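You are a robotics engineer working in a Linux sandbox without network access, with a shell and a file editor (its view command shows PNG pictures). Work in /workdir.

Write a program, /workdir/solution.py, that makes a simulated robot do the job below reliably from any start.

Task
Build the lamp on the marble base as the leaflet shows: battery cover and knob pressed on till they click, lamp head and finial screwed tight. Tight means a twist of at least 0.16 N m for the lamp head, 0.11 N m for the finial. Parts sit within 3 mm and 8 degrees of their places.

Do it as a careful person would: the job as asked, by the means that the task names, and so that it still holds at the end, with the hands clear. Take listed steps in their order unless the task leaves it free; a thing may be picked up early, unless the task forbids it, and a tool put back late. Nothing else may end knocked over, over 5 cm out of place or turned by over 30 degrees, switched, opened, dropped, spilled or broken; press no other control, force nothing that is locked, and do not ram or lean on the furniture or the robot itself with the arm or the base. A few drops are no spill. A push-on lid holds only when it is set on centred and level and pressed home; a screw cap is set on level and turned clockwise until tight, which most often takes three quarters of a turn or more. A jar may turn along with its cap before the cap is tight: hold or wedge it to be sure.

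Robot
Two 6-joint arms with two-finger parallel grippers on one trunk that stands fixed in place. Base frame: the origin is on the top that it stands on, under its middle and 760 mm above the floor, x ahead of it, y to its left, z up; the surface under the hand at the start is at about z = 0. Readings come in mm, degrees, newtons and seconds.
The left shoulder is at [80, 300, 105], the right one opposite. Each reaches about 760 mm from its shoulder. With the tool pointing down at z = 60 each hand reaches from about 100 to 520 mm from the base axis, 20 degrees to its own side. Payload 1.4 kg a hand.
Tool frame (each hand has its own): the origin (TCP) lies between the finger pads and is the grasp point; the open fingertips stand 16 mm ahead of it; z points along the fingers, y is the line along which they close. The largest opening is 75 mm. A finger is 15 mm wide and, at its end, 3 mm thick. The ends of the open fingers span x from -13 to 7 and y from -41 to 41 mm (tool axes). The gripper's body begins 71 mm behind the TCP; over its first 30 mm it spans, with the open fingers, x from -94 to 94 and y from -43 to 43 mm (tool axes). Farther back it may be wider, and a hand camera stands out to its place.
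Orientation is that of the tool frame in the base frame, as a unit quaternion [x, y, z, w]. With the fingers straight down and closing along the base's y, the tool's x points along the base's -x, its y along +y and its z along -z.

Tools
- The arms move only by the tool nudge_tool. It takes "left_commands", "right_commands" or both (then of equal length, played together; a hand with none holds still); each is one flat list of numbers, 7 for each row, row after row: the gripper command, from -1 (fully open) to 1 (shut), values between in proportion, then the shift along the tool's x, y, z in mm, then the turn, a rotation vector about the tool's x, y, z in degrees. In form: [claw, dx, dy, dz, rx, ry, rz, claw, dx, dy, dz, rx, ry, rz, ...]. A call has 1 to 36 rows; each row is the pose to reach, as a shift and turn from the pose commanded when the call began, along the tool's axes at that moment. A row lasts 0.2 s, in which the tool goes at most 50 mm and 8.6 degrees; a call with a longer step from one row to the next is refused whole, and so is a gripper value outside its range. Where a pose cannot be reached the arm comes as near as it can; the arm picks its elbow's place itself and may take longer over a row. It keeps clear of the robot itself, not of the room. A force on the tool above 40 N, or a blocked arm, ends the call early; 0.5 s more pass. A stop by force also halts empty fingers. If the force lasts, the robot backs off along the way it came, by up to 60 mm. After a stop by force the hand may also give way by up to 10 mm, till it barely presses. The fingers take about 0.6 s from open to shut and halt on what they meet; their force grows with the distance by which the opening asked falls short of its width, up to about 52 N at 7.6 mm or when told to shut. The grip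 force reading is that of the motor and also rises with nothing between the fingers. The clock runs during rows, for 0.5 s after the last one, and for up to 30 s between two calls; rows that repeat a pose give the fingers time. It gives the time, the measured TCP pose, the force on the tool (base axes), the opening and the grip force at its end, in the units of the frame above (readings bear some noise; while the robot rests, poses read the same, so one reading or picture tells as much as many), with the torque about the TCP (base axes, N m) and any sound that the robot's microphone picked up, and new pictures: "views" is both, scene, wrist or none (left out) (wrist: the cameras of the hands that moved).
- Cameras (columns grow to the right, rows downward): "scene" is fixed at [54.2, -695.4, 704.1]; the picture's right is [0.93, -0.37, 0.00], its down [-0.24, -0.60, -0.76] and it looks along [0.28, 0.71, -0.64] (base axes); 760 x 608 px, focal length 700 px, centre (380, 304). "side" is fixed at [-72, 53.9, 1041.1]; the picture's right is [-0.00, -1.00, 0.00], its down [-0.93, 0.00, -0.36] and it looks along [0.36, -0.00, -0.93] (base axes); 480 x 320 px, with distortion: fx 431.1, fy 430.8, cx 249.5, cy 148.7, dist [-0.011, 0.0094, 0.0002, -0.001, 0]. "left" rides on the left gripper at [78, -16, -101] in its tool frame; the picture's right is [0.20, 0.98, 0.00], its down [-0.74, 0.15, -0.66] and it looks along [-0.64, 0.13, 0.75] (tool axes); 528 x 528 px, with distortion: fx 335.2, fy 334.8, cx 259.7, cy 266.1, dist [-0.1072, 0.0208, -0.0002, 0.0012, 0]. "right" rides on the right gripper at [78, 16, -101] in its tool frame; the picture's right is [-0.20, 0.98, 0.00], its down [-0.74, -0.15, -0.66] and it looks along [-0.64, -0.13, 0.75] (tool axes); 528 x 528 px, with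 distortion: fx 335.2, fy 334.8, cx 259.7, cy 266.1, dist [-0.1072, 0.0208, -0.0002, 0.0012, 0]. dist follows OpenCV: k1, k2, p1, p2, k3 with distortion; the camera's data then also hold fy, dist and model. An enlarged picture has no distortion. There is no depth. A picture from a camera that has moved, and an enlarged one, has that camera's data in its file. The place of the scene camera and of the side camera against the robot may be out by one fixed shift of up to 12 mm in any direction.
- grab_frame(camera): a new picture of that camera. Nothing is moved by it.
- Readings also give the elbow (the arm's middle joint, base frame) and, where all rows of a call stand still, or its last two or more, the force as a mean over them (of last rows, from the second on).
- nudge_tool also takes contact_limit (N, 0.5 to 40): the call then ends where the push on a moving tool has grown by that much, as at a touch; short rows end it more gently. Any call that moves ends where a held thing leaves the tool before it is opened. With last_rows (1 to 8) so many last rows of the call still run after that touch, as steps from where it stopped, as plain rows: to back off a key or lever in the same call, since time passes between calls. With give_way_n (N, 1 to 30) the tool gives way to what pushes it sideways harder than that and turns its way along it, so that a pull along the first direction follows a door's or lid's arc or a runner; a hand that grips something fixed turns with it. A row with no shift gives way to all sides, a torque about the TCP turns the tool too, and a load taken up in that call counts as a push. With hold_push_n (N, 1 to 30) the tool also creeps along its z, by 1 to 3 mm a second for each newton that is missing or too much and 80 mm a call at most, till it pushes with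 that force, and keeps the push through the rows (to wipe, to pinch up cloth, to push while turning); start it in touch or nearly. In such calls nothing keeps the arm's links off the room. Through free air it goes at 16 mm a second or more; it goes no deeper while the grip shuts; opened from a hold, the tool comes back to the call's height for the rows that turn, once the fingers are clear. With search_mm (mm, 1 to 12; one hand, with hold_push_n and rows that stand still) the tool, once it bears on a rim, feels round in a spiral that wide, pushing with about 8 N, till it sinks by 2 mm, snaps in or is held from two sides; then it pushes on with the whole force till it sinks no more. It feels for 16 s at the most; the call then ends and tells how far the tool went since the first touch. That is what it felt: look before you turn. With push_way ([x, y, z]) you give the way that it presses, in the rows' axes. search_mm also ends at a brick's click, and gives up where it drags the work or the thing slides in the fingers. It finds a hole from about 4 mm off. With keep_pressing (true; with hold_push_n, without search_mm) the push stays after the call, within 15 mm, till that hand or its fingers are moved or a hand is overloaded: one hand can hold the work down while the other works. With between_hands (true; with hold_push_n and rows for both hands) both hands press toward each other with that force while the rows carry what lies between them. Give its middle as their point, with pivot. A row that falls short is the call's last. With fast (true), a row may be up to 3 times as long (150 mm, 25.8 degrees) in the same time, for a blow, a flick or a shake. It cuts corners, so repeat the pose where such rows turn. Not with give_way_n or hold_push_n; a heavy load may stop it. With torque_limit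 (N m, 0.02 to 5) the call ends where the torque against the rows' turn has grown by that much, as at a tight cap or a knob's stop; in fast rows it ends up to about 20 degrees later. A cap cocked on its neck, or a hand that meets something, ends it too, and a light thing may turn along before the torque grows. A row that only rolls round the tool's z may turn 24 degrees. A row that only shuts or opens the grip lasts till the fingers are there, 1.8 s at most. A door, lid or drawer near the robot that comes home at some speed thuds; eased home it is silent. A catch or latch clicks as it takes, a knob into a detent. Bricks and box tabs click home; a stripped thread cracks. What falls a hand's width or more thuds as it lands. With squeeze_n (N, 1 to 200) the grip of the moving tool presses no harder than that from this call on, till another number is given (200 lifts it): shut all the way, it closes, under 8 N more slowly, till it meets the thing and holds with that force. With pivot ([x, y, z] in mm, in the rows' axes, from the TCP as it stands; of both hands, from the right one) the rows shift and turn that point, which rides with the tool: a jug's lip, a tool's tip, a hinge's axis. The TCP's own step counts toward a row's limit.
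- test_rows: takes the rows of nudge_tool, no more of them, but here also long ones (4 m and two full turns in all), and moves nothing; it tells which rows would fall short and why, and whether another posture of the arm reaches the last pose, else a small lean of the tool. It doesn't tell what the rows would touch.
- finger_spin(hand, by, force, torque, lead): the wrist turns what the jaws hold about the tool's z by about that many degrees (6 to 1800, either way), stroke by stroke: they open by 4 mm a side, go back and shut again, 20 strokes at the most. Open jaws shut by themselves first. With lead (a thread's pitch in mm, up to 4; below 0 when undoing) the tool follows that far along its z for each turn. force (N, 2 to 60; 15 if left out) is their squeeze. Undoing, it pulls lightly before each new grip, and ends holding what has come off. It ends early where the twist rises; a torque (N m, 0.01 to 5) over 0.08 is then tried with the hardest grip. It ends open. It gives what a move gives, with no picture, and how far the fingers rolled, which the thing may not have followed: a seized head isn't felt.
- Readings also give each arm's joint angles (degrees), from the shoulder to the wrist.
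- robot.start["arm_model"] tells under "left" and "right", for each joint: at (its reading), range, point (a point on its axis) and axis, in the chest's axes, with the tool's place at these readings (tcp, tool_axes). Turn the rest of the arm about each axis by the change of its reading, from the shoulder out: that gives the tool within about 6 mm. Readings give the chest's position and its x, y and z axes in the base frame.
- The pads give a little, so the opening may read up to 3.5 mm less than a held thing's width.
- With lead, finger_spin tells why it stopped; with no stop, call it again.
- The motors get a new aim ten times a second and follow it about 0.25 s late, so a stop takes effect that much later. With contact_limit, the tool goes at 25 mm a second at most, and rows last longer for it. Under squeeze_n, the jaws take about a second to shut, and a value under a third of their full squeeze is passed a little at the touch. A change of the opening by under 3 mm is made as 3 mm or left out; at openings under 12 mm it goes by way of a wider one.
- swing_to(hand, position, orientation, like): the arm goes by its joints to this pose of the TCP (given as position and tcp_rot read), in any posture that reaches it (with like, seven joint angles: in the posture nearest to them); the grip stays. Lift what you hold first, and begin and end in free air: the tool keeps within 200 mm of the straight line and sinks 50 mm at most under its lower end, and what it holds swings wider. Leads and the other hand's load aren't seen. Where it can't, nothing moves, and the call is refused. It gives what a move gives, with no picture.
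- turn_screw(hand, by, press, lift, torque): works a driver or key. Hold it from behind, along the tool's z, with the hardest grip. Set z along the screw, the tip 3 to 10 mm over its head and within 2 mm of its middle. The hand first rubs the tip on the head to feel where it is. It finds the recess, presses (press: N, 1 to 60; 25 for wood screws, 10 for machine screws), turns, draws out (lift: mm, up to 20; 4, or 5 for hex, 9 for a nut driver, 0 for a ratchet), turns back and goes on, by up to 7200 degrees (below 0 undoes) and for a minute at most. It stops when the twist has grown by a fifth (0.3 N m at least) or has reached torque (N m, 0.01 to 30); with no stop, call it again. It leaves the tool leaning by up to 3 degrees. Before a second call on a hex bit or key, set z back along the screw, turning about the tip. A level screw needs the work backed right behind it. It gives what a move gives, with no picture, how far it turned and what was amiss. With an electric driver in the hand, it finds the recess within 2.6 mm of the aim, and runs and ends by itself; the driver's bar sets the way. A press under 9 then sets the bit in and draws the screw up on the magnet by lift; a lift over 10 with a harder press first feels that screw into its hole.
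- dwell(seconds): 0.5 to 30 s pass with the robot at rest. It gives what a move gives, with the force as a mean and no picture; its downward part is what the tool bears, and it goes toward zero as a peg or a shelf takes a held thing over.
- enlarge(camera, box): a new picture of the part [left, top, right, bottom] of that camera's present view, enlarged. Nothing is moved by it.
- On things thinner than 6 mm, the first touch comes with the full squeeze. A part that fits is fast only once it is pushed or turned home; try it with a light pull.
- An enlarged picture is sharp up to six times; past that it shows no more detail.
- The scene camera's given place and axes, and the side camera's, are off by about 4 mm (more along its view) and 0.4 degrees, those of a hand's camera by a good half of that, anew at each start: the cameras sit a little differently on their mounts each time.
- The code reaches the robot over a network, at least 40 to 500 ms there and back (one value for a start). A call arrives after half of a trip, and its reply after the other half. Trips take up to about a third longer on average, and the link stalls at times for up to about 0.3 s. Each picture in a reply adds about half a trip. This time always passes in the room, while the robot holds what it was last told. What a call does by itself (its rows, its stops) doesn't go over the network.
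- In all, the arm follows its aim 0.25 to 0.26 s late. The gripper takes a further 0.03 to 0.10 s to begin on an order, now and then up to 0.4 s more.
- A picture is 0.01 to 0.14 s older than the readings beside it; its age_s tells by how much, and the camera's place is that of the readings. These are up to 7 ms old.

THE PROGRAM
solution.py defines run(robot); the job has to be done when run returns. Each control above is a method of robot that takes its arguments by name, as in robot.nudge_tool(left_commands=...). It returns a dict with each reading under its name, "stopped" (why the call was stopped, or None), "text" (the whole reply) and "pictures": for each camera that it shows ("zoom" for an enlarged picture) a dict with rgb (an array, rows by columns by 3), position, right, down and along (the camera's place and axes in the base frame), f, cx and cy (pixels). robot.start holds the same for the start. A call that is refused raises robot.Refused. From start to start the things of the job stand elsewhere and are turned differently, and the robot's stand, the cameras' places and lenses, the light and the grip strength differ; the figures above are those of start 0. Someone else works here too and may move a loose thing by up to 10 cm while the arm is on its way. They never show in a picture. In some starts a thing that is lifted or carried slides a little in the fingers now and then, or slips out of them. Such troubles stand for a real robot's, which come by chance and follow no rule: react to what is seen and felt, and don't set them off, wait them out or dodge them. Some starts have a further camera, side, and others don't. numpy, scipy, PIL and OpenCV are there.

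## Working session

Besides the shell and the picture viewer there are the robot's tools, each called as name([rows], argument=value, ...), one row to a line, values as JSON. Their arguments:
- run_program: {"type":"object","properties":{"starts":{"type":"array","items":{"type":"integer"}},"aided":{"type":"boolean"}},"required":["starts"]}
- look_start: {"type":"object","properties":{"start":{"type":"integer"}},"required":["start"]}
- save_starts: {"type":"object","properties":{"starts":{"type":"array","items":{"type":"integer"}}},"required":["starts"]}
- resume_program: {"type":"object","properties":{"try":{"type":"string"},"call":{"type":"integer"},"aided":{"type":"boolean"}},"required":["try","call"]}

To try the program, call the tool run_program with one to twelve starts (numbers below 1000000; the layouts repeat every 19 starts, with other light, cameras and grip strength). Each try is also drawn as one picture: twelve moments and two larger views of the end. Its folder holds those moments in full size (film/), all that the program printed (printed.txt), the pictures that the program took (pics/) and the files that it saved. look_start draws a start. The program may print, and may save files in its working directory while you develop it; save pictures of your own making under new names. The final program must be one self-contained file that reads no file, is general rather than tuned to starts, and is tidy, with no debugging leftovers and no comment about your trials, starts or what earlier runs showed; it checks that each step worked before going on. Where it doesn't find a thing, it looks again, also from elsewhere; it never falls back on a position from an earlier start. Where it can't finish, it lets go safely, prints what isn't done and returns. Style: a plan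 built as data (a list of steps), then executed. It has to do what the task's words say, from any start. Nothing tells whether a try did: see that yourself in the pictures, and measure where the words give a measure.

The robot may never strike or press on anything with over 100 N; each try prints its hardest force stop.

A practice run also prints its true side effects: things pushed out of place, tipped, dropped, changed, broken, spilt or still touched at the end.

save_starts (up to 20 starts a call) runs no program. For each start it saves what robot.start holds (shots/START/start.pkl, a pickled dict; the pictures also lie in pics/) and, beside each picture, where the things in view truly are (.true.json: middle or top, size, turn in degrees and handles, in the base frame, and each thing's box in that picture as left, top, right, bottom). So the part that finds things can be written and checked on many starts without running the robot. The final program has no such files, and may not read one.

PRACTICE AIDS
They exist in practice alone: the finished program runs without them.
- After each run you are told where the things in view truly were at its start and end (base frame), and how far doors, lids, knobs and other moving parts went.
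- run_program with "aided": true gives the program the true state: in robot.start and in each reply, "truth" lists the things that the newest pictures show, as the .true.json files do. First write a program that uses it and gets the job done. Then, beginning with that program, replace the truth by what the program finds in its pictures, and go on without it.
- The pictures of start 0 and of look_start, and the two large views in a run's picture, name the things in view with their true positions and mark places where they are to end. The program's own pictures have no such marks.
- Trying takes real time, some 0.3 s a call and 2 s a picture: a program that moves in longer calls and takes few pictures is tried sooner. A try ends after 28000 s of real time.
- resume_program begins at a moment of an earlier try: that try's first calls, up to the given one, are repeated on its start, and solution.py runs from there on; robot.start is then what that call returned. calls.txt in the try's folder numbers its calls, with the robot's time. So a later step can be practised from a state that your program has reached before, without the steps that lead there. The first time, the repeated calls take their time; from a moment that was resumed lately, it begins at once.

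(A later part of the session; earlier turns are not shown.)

View /workdir/dev/m.png

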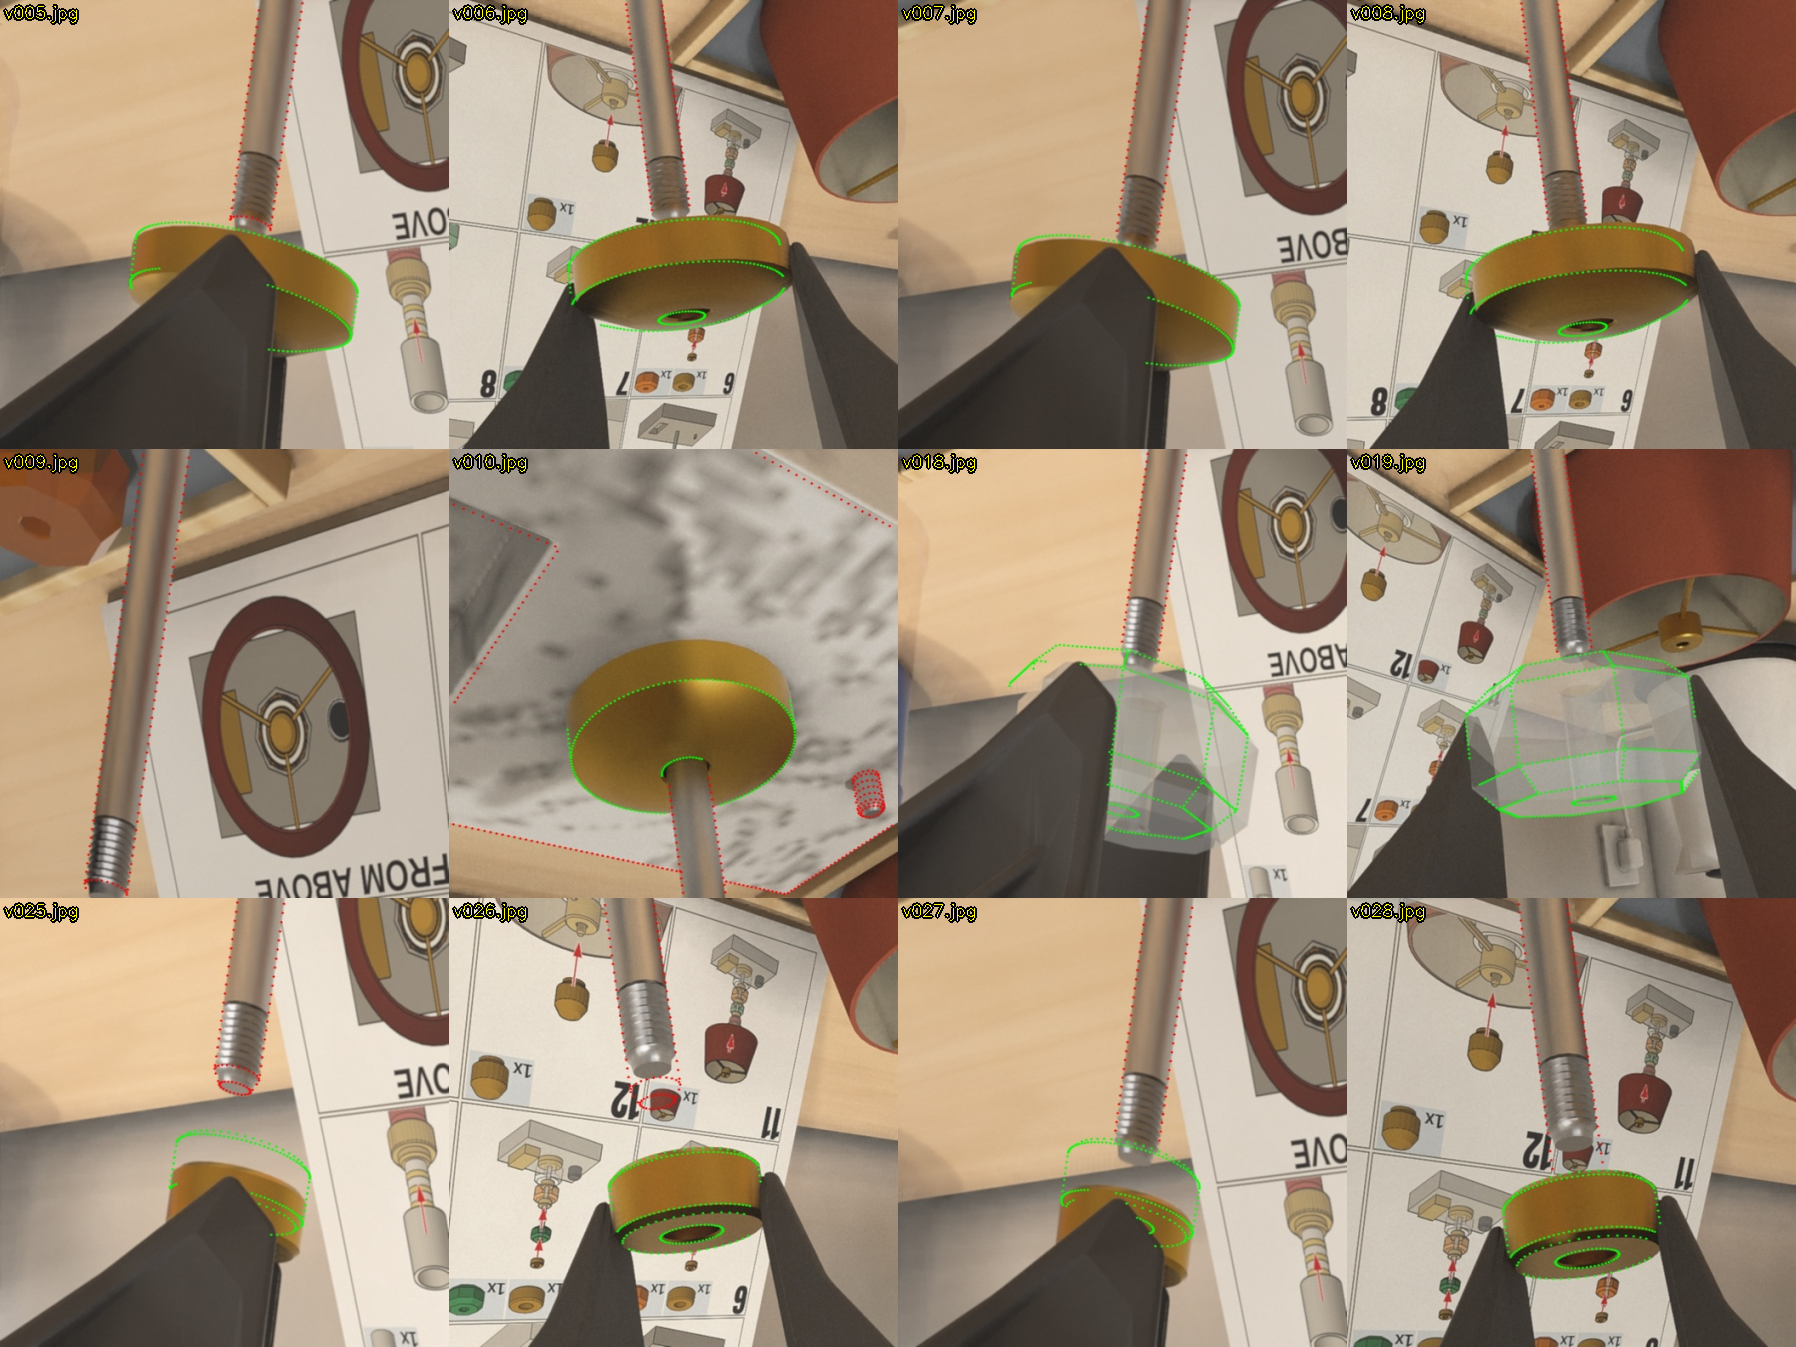

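```bash
cd /workdir/dev && cat a.txt | tail -80 && wc -l src/*
```

```text
Calibration priors fixed (stand pitch -1 etc.): dev/cal/K.pkl = (errors, things) for layout K; good to 0.5mm, scale +0.4%.
11 85  batp 0/30 dimk 70/30 batc 72/38 colf 84/42 cleb 41/25 ambb 61/15 greb 58/0 firr 79/59 secr 78/59 thir 77/59 redb 77/40 lamh 66/28 dift 74/32 laml 73/9 finf 71/60
0 24  batp l15 14, dimk l8 12, batc l15 16, colf r40 10, cleb r40 11, firr r40 10, ambb r36 11, secr r40 10, greb r40 10, thir r40 10, redb r40 9, lamh r96 13, dift l42 12, laml l58 9, finf l44 13,
1 29  batp l15 14, dimk l8 13, batc l15 16, colf l40 12, cleb r36 12, firr r40 10, ambb r40 11, secr r40 10, greb r40 12, thir r40 11, redb r40 11, lamh r96 14, dift l42 12, laml l58 9, finf l44 14,
3 24  batp l15 14, dimk l8 16, batc l15 16, colf r40 11, cleb r40 10, firr r40 10, ambb r40 11, secr r40 9, greb r40 11, thir r40 10, redb r32 21, lamh r95 13, dift l42 11, laml l58 9, finf l44 13,
4 29  batp l30 18, dimk l30 18, batc r22 18, colf r40 9, cleb r40 10, firr r40 10, ambb r40 10, secr r40 10, greb r40 9, thir r40 9, redb r40 10, lamh NONE(relay 19 r>r96), dift l42 14, laml l58 9, finf r44 15,
5 32  batp l22 16, dimk l22 15, batc r15 17, colf r40 10, cleb r40 10, firr r40 9, ambb r40 9, secr r40 10, greb r40 9, thir r40 9, redb r40 11, lamh NONE(relay 19 r>r96), dift l42 12, laml l58 9, finf l44 18,
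7 33  batp l15 14, dimk l8 12, batc l15 16, colf r36 14, cleb r40 10, firr r40 11, ambb r40 11, secr r40 11, greb r40 11, thir r40 11, redb r40 11, lamh NONE(relay 20 r>l96), dift l42 11, laml l58 9, finf l44 13,
8 31  batp l38 18, dimk NONE(relay inf), batc l22 17, colf r40 10, cleb r28 13, firr r40 9, ambb r36 10, secr r40 11, greb r40 9, thir r28 13, redb r40 9, lamh NONE(relay 19 r>r96), dift l42 12, laml l58 9, finf l44 14,
9 26  batp l30 17, dimk l8 12, batc l15 17, colf r40 11, cleb l40 11, firr l40 10, ambb l40 10, secr l40 13, greb r40 11, thir r40 11, redb NONE(relay inf), lamh r95 14, dift l42 11, laml l58 9, finf l44 13,
10 23  batp l22 16, dimk l8 14, batc r15 17, colf r40 11, cleb r40 10, firr r40 10, ambb r40 10, secr r40 9, greb r40 10, thir r40 10, redb r40 9, lamh r96 13, dift l42 13, laml l58 9, finf l44 16,
11 25  batp l15 14, dimk l30 17, batc l22 16, colf r40 9, cleb r40 10, firr r40 10, ambb r40 10, secr r40 10, greb r40 10, thir NONE(relay inf), redb r40 9, lamh r95 13, dift l42 12, laml l58 9, finf l44 13,
12 22  batp NONE(relay inf), dimk l8 13, batc l15 16, colf r40 10, cleb r40 10, firr r40 9, ambb r40 9, secr r40 10, greb r28 14, thir r40 12, redb r40 10, lamh r95 13, dift l42 12, laml l58 9, finf l44 14,
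13 23  batp r30 18, dimk l15 15, batc r15 16, colf r40 9, cleb r40 8, firr r40 9, ambb r40 9, secr r40 10, greb r40 8, thir r40 9, redb r40 9, lamh r85 12, dift r42 13, laml l58 10, finf r44 15,
14 33  batp l30 17, dimk l15 15, batc r15 17, colf r40 9, cleb r40 9, firr r40 9, ambb r40 10, secr r40 9, greb r40 9, thir r40 10, redb r36 11, lamh NONE(relay 19 r>r96), dift l42 13, laml l58 9, finf l44 14,
15 22  batp l15 14, dimk l22 15, batc l15 17, colf r40 11, cleb r40 12, firr r40 10, ambb r32 13, secr r40 10, greb r40 10, thir r40 10, redb r40 9, lamh r96 16, dift l42 12, laml l58 9, finf l44 14,
16 20  batp l22 15, dimk l8 13, batc l22 17, colf r40 14, cleb r40 10, firr r40 9, ambb r36 10, secr r40 10, greb r28 13, thir r36 12, redb r40 10, lamh r96 13, dift l42 13, laml l58 9, finf l44 14,
17 22  batp l15 14, dimk l8 12, batc l15 16, colf r40 9, cleb r40 11, firr r40 9, ambb r40 10, secr r40 10, greb r40 9, thir r40 10, redb r40 9, lamh r95 15, dift l42 12, laml l58 9, finf l44 13,
18 24  batp l15 14, dimk l8 12, batc l15 16, colf r40 12, cleb r40 11, firr r40 9, ambb r40 11, secr r40 10, greb r40 11, thir r36 13, redb r40 10, lamh r96 13, dift l42 12, laml l58 9, finf l44 14,
  108 src/00_head.py
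   95 src/10_solids.py
   94 src/20_chain.py
   37 src/25_hand.py
   80 src/30_view.py
  141 src/35_fit.py
   69 src/40_calib.py
  204 src/45_arm.py
   24 src/50_models.py
   91 src/52_parts.py
  131 src/55_rig.py
  104 src/58_finder.py
  170 src/60_survey.py
  113 src/70_hands.py
  226 src/80_lamp.py
 1687 total
```

```bash
cd /workdir/dev && cat src/00* src/10* src/20* src/25* src/30*
```

```text
"""Builds the column lamp of the leaflet on its marble base.

Lengths are in mm and angles in degrees. A pose is a 4 x 4 matrix in the base frame.
"""
import copy
import functools
import itertools
from dataclasses import dataclass

import cv2
import numpy as np
from scipy.spatial import ConvexHull
from scipy.spatial.transform import Rotation

import pickle, time  # DEV
np.set_printoptions(precision=2, suppress=True, linewidth=220)  # DEV
LOG, KEPT = [], []  # DEV
def log(*a): LOG or LOG.append(open('log.txt', 'w')); print(*a, file=LOG[0], flush=True)  # DEV
def keep(arm, picture, rig): KEPT.append(1); open('views.pkl', 'ab').write(pickle.dumps(dict(side=arm.side, picture={**picture, 'rgb': cv2.imencode('.png', picture['rgb'])[1]}, states={s: (a.q, a.slack, a.opening) for s, a in rig.arms.items()}, truth=arm.reply.get('truth'), errors=getattr(rig, 'errors', None), things={n: f for n, (_, f) in getattr(rig, 'things', {}).items()}, held={s: a.load and a.load[1] for s, a in rig.arms.items()}))); log('  picture', len(KEPT) - 1, arm.side)  # DEV
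UP = np.array([0.0, 0.0, 1.0])


class Trouble(Exception):
    """Something did not work; the step that it belongs to may be tried again."""


class Lost(Trouble):
    """A part is no longer at the place where it was."""

    def __init__(self, name, place):
        super().__init__(f"the {name} is not where it was")
        self.name, self.place = name, place


# ---------------------------------------------------------------- geometry

def turn(vector):
    """The rotation matrix of a rotation vector."""
    return cv2.Rodrigues(np.radians(np.asarray(vector, float)))[0]


def turn_of(matrix):
    """The rotation vector of a rotation matrix or a pose."""
    return Rotation.from_matrix(matrix[:3, :3]).as_rotvec(degrees=True)


def pose(place=(0, 0, 0), axes=np.eye(3)):
    result = np.eye(4)
    result[:3, :3], result[:3, 3] = axes, place
    return result


def standing(place, yaw=0.0):
    return pose(place, turn([0, 0, yaw]))


def inverse(frame):
    return pose(-frame[:3, :3].T @ frame[:3, 3], frame[:3, :3].T)


def apply(frame, points):
    return np.asarray(points, float) @ frame[:3, :3].T + frame[:3, 3]


def shifted(frame, shift):
    return pose(frame[:3, 3] + shift, frame[:3, :3])


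def turned(frame, vector, pivot):
    rotation = turn(vector)
    return pose(pivot + rotation @ (frame[:3, 3] - pivot), rotation @ frame[:3, :3])


def between(first, second, share):
    rotation = turn(share * turn_of(second @ inverse(first)))
    return pose(first[:3, 3] + share * (second - first)[:3, 3], rotation @ first[:3, :3])


def hand_axes(heading, tilt):
    """Tool axes with a level closing line and the fingers tilted from straight down toward the heading."""
    return turn([0, 0, heading]) @ turn([0, -tilt, 0]) @ np.diag([-1.0, 1.0, -1.0])


def way(heading):
    return np.array([np.cos(np.radians(heading)), np.sin(np.radians(heading)), 0.0])


def heading_of(vector):
    return float(np.degrees(np.arctan2(vector[1], vector[0])))


def lean_of(frame):
    """How far the frame's z leans from the vertical."""
    return float(np.degrees(np.arccos(np.clip(frame[2, 2], -1, 1))))


def wrap(angle, period=360.0):
    return (angle + period / 2) % period - period / 2


def unit(vectors):
    return vectors / np.maximum(np.linalg.norm(vectors, axis=-1, keepdims=True), 1e-9)
def show(view, items):  # DEV
    im = view.rgb[..., ::-1].copy()  # DEV
    for (solid, frame), colour in zip(items, [(0, 255, 0), (0, 0, 255), (255, 0, 0)]):  # DEV
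        points = apply(frame, solid.outline(apply(inverse(frame), view.eye))[0])  # DEV
        for u in view.project(points[view.sees(points, items, own=solid)]): cv2.circle(im, tuple((u * 16).astype(int)), 12, colour, -1, cv2.LINE_AA, 4)  # DEV
    cv2.imwrite(f'v{view.number:03d}.jpg', im)  # DEV


# ---------------------------------------------------------------- solid models

def circle(radius, z, sides=48, centre=(0, 0)):
    angles = 2 * np.pi * np.arange(sides) / sides
    return np.c_[centre[0] + radius * np.cos(angles), centre[1] + radius * np.sin(angles), np.full(sides, z)]


def lathe(profile, sides=48, centre=(0, 0)):
    """The corners of a body turned from (radius, z) pairs."""
    return np.vstack([circle(radius, z, sides, centre) for radius, z in profile])


def oblong(length, width, z, centre=(0, 0)):
    corners = [(1, 1), (-1, 1), (-1, -1), (1, -1)]
    return np.array([[centre[0] + a * length / 2, centre[1] + b * width / 2, z] for a, b in corners])


def box(length, width, bottom, top, centre=(0, 0)):
    return np.vstack([oblong(length, width, bottom, centre), oblong(length, width, top, centre)])


class Solid:
    """Convex pieces, with sample points on their edges and on the rims of their holes."""

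    def __init__(self, pieces, rims=(), spacing=1.5):
        self.corners = np.vstack(pieces)
        self.radius = np.linalg.norm(self.corners[:, :2], axis=1).max()
        self.height = self.corners[:, 2].max()
        self.size = np.linalg.norm(self.corners, axis=1).mean()
        self.faces, edges = [], []
        for corners in pieces:
            hull = ConvexHull(corners)
            self.faces.append(np.unique(hull.equations.round(5), axis=0))
            for face, neighbours in enumerate(hull.neighbors):
                for opposite, other in enumerate(neighbours):
                    normals = hull.equations[[face, other], :3]
                    if other > face and normals[0] @ normals[1] < 0.9999:
                        start, end = corners[np.delete(hull.simplices[face], opposite)]
                        forward = np.cross(*normals) @ (end - start) > 0
                        edges.append((start, end, *(normals if forward else normals[::-1])))
        for rim, normal in rims:
            for start, end, facing in zip(rim, np.roll(rim, 1, axis=0), np.broadcast_to(normal, rim.shape)):
                edges.append((start, end, facing, np.zeros(3)))
        samples = []
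        for start, end, left, right in edges:
            count = max(1, round(np.linalg.norm(end - start) / spacing))
            samples += [(start + (end - start) * (k + 0.5) / count, (end - start) / count, left, right)
                        for k in range(count)]
        self.points, self.runs, self.left, self.right = np.array(samples).transpose(1, 0, 2)
        self.sharp = (self.left * self.right).sum(1) < 0.93
        probes = np.vstack([self.corners, self.points])
        self.probes = probes[np.unique(np.rint(probes / 4), axis=0, return_index=True)[1]]
        self.middle = (self.corners.min(0) + self.corners.max(0)) / 2
        self.bound = np.linalg.norm(self.corners - self.middle, axis=1).max()

    def outline(self, eye):
        """The samples that an eye in the solid's own frame sees as edges, and the way that they run."""
        rays = eye - self.points
        left, right = (rays * self.left).sum(1) > 0, (rays * self.right).sum(1) > 0
        shown = np.flatnonzero((left != right) | (left & self.sharp))
        shown = shown[~self.hides(self.points[shown], eye, -0.2)]
        upper = np.where(left & right, self.left[:, 2] >= self.right[:, 2], left)[shown]
        return self.points[shown], self.runs[shown] * np.where(upper, 1, -1)[:, None]

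    def hides(self, points, eye, margin):
        """Whether the solid, grown by the margin, lies between each point and the eye."""
        hidden = np.zeros(len(points), bool)
        for faces in self.faces:
            start = points @ faces[:, :3].T + faces[:, 3] - margin
            rate = (eye - points) @ faces[:, :3].T + 1e-9
            crossing = -start / rate
            enters = np.where(rate < 0, crossing, 0).max(1)
            leaves = np.where(rate > 0, crossing, 1).min(1)
            hidden |= np.maximum(enters, 0) < np.minimum(leaves, 1)
        return hidden

    def distance(self, points):
        """A lower bound of each point's distance from the solid."""
        return np.min([(points @ faces[:, :3].T + faces[:, 3]).max(1) for faces in self.faces], axis=0)


def clearance(bodies, obstacles, enough=30.0):
    """The least gap, up to enough, between two lists of placed solids."""
    least = enough
    for (solid, frame), (other, place) in itertools.product(bodies, obstacles):
        if np.linalg.norm(apply(frame, solid.middle) - apply(place, other.middle)) < solid.bound + other.bound + least:
            relative = inverse(place) @ frame
            for first, second, change in ((solid, other, relative), (other, solid, inverse(relative))):
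                probes = apply(change, first.probes)
                probes = probes[np.linalg.norm(probes - second.middle, axis=1) < second.bound + max(least, 0)]
                if len(probes):
                    least = min(least, second.distance(probes).min())
    return least


# ---------------------------------------------------------------- kinematics

JOINTS = [0, 1, 3, 4, 5, 6]
USUAL_BACKLASH = np.array([0.16, 0.05, 0.04, 0.05, 0.11, 0.07])
USUAL_SAG = np.array([0.0, 0.0, 0.6, 0.0, 0.7, 0.0])
HAND_MASS_CENTRE = np.array([-50.0, 0.0, -115.0])
LEVER = 150.0


class Chain:
    """An arm's kinematics, with the errors between its readings and its true pose."""

    def __init__(self, model, chest):
        self.at = np.array(model["at"], float)[JOINTS]
        self.limits = np.array(model["range"], float)[JOINTS]
        self.points = apply(chest, np.array(model["point"])[JOINTS])
        self.axes = unit(np.array(model["axis"], float)[JOINTS]) @ chest[:3, :3].T
        self.tool = chest @ pose(model["tcp"], Rotation.from_matrix(np.array(model["tool_axes"]).T).as_matrix())
        self.offsets = np.zeros(6)
        self.sag, self.backlash = USUAL_SAG, USUAL_BACKLASH
        self.stand = self.mount = np.eye(4)

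    def frames(self, q):
        """The tool's pose, and a point and the axis of every joint."""
        rotation, shift, points, axes = np.eye(3), np.zeros(3), [], []
        for point, axis, angle in zip(self.points, self.axes, q - self.at):
            points.append(rotation @ point + shift)
            axes.append(rotation @ axis)
            rotation = rotation @ turn(axis * angle)
            shift = points[-1] - rotation @ point
        return pose(shift, rotation) @ self.tool, np.array(points), np.array(axes)

    def read_pose(self, q):
        return self.frames(q)[0]

    def jacobian(self, q, point=None):
        """The shift of a point on the tool and the tool's turn for one degree of each joint."""
        tool, points, axes = self.frames(q)
        point = tool[:3, 3] if point is None else point
        return np.vstack([np.radians(np.cross(axes, point - points)).T, axes.T])

    def loads(self, q):
        """The lever, in units of 100 mm, of the weight that each joint bears."""
        tool, points, axes = self.frames(q)
        reaches = apply(tool, HAND_MASS_CENTRE) - points
        reaches[1] += (points[2] - points[1]) / 2
        return (reaches[:, 0] * axes[:, 1] - reaches[:, 1] * axes[:, 0]) / 100

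    def forearm(self, q):
        """The pose of the forearm, with its x from the elbow to the wrist."""
        _, points, axes = self.frames(q + self.offsets)
        along = unit(points[3] - points[2])
        return self.stand @ pose(points[2], np.c_[along, axes[2], np.cross(along, axes[2])])

    def error(self, q):
        """The true joint angles less the read ones: fixed offsets, and the sag under the hand's weight."""
        return self.offsets + self.sag * self.loads(q)

    def true_pose(self, q, slack=0.0):
        """The tool's true pose; the slack, from -1 to 1, is where each joint stands in its backlash."""
        return self.stand @ self.read_pose(q + self.error(q) - slack * self.backlash)

    def solve(self, target, guess=None):
        """The readings at which the tool truly has the target pose, or None."""
        q = self.match(inverse(self.stand) @ target, self.guess(target) if guess is None else guess + self.offsets)
        if q is None:
            return None
        q = q - self.error(q - self.offsets)
        return q if self.room(q) > 0 else None

    def match(self, target, guess):
        q = np.array(guess, float)
        weights = np.r_[1, 1, 1, np.full(3, np.radians(LEVER))]
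        for _ in range(25):
            tool = self.read_pose(q)
            miss = weights * np.r_[(target - tool)[:3, 3], turn_of(target @ inverse(tool))]
            if np.linalg.norm(miss) < 0.02:
                return q
            slope = weights[:, None] * self.jacobian(q)
            step = np.linalg.solve(slope.T @ slope + 1e-3 * np.eye(6), slope.T @ miss)
            q += step * min(1, 35 / np.abs(step).max())
        return None

    def room(self, q):
        """How far the joints are from their ends, less what leading them against friction takes."""
        return np.minimum(q - self.limits[:, 0], self.limits[:, 1] - q).min() - 2.5

    def guess(self, target):
        """A plain posture that faces the target."""
        bearing = heading_of(apply(target, [-45, 0, -165]) - self.points[0])
        roll = wrap(heading_of(target[:3, 1]) - 90 - bearing)
        return np.array([bearing * np.sign(self.axes[0, 2]), 20, 90, 45, 90, roll * np.sign(self.axes[5] @ -self.tool[:3, 2])])


# ---------------------------------------------------------------- the hand's shape

PAD = np.array([0.0, 0.0, 9.0])
TIP_CORNERS = np.array([[6.5, 0, 16], [-5, 0, 16]])
FINGER_OUTLINE = [(6.5, 16, 3), (-5, 16, 3), (-52, -32, 19), (-60, -58, 27), (6.5, -58, 27)]
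FINGER_HEEL = [(-50, -32, 19), (-94, -46, 24), (-94, -71, 27), (6.5, -71, 27), (6.5, -50, 25)]
FINGERS = {
    sign: Solid([np.array([[x, sign * y, z] for x, z, thick in outline for y in (0, thick)])
                 for outline in (FINGER_OUTLINE, FINGER_HEEL)], spacing=5)
    for sign in (1, -1)}
PALM = Solid([box(101, 82, -88, -64, (-43.5, 0)), lathe([(29, -195), (29, -88)], 12, (-45, 0)),
              box(60, 60, -205, -133, (-113, 0))], spacing=10)
CAMERA = Solid([apply(pose([78, 0, -101], turn([0, -40, 0])), box(34, 70, -30, 0)), box(90, 40, -135, -105, (28, 0))],
               spacing=10)
FOREARM = Solid([np.array([[x, y, z] for x, z in ((-40, -40), (-40, 40), (50, 95), (290, 40), (290, -40)) for y in (-45, 45)])],
                spacing=20)


@dataclass
class ArmState:
    """What an arm read at one moment."""
    chain: Chain
    q: np.ndarray
    slack: np.ndarray
    opening: float

    def tool(self):
        return self.chain.true_pose(self.q, self.slack)

    def bodies(self):
        return hand_bodies(self.tool(), self.opening)


def hand_bodies(tool, opening):
    return [(PALM, tool)] + [(FINGERS[sign], tool @ pose([0, sign * opening / 2, 0])) for sign in FINGERS]


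# ---------------------------------------------------------------- pictures

TONES = np.array([[0.2, 0.7, 0.4], [0.2, 0.0, -0.8], [0.2, -0.7, 0.4]], np.float32)


class View:
    """A hand camera's picture without distortion, with the state of the arms when it was taken."""

    def __init__(self, picture, state, states):
        self.state, self.states = state, states
        self.focal = np.array([picture["f"], picture.get("fy", picture["f"])], float)
        self.centre = np.array([picture["cx"], picture["cy"]]) - 0.5
        self.rgb = np.ascontiguousarray(picture["rgb"])
        if picture.get("dist") is not None:
            lens = np.array([[self.focal[0], 0, self.centre[0]], [0, self.focal[1], self.centre[1]], [0, 0, 1]])
            maps = cv2.initUndistortRectifyMap(lens, np.array(picture["dist"]), None, lens,
                                               self.rgb.shape[1::-1], cv2.CV_32FC1)
            self.rgb = cv2.remap(self.rgb, *maps, cv2.INTER_CUBIC, borderMode=cv2.BORDER_REPLICATE)
        axes = Rotation.from_matrix(np.c_[picture["right"], picture["down"], picture["along"]]).as_matrix()
        self.on_tool = inverse(state.chain.read_pose(state.q)) @ pose(picture["position"], axes)
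        self.blur = self.gradients = None
        self.number = len(KEPT) - 1  # DEV
        self.place()

    def place(self):
        """Sets the camera's pose from the arm's present calibration."""
        self.pose = self.state.tool() @ self.state.chain.mount @ self.on_tool

    @property
    def eye(self):
        return self.pose[:3, 3]

    def project(self, points):
        local = (points - self.eye) @ self.pose[:3, :3]
        return self.centre + self.focal * local[..., :2] / np.maximum(local[..., 2:], 1.0)

    def rays(self, pixels):
        plane = (pixels - self.centre) / self.focal
        return unit(np.concatenate([plane, np.ones_like(plane[..., :1])], axis=-1)) @ self.pose[:3, :3].T

    def inside(self, pixels, border=3):
        return ((pixels > border) & (pixels < np.array(self.rgb.shape[1::-1]) - 1 - border)).all(-1)

    def sees(self, points, others=(), margin=1.0, own=None):
        """Whether each point is in the picture and not behind a hand or one of the placed solids."""
        seen = self.inside(self.project(points)) & ((points - self.eye) @ self.pose[:3, 2] > 20)
        for solid, frame in [body for state in self.states for body in state.bodies()] + list(others):
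            if solid is not own:
                back = inverse(frame)
                seen[seen] = ~solid.hides(apply(back, points[seen]), apply(back, self.eye), margin)
        return seen

    def merits(self, points, others=()):
        """From 0 to 1, how well the view shows each of these points on the table: near, from above and not hidden."""
        rays = self.eye - points
        distance = np.linalg.norm(rays, axis=1)
        steep = np.clip(rays[:, 2] / distance / 0.85, 0, 1) ** 3
        return self.sees(points, others, 6) * steep * np.minimum(280 / distance, 1) ** 2

    def slopes(self, blur):
        """The gradients of the three tones at that blur, scaled so that a step reads its height."""
        blur = 0.8 * 1.4 ** max(0, round(np.log(blur / 0.8) / np.log(1.4)))
        if blur != self.blur:
            smooth = cv2.GaussianBlur(tones(self.rgb), (0, 0), blur)
            scale = 1.25 * np.hypot(blur, 0.8)
            self.gradients = [cv2.Sobel(smooth, -1, *order, ksize=1, scale=scale) for order in ((1, 0), (0, 1))]
            self.blur = blur
        return self.gradients


def tones(rgb):
    """Brightness, red against blue and purple against green, as logarithms."""
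    return np.log(rgb.astype(np.float32) + 25) @ TONES


def sample(image, pixels):
    """The image's values at a table of pixel positions."""
    return cv2.remap(image, pixels.astype(np.float32), None, cv2.INTER_LINEAR, borderMode=cv2.BORDER_REPLICATE)
```

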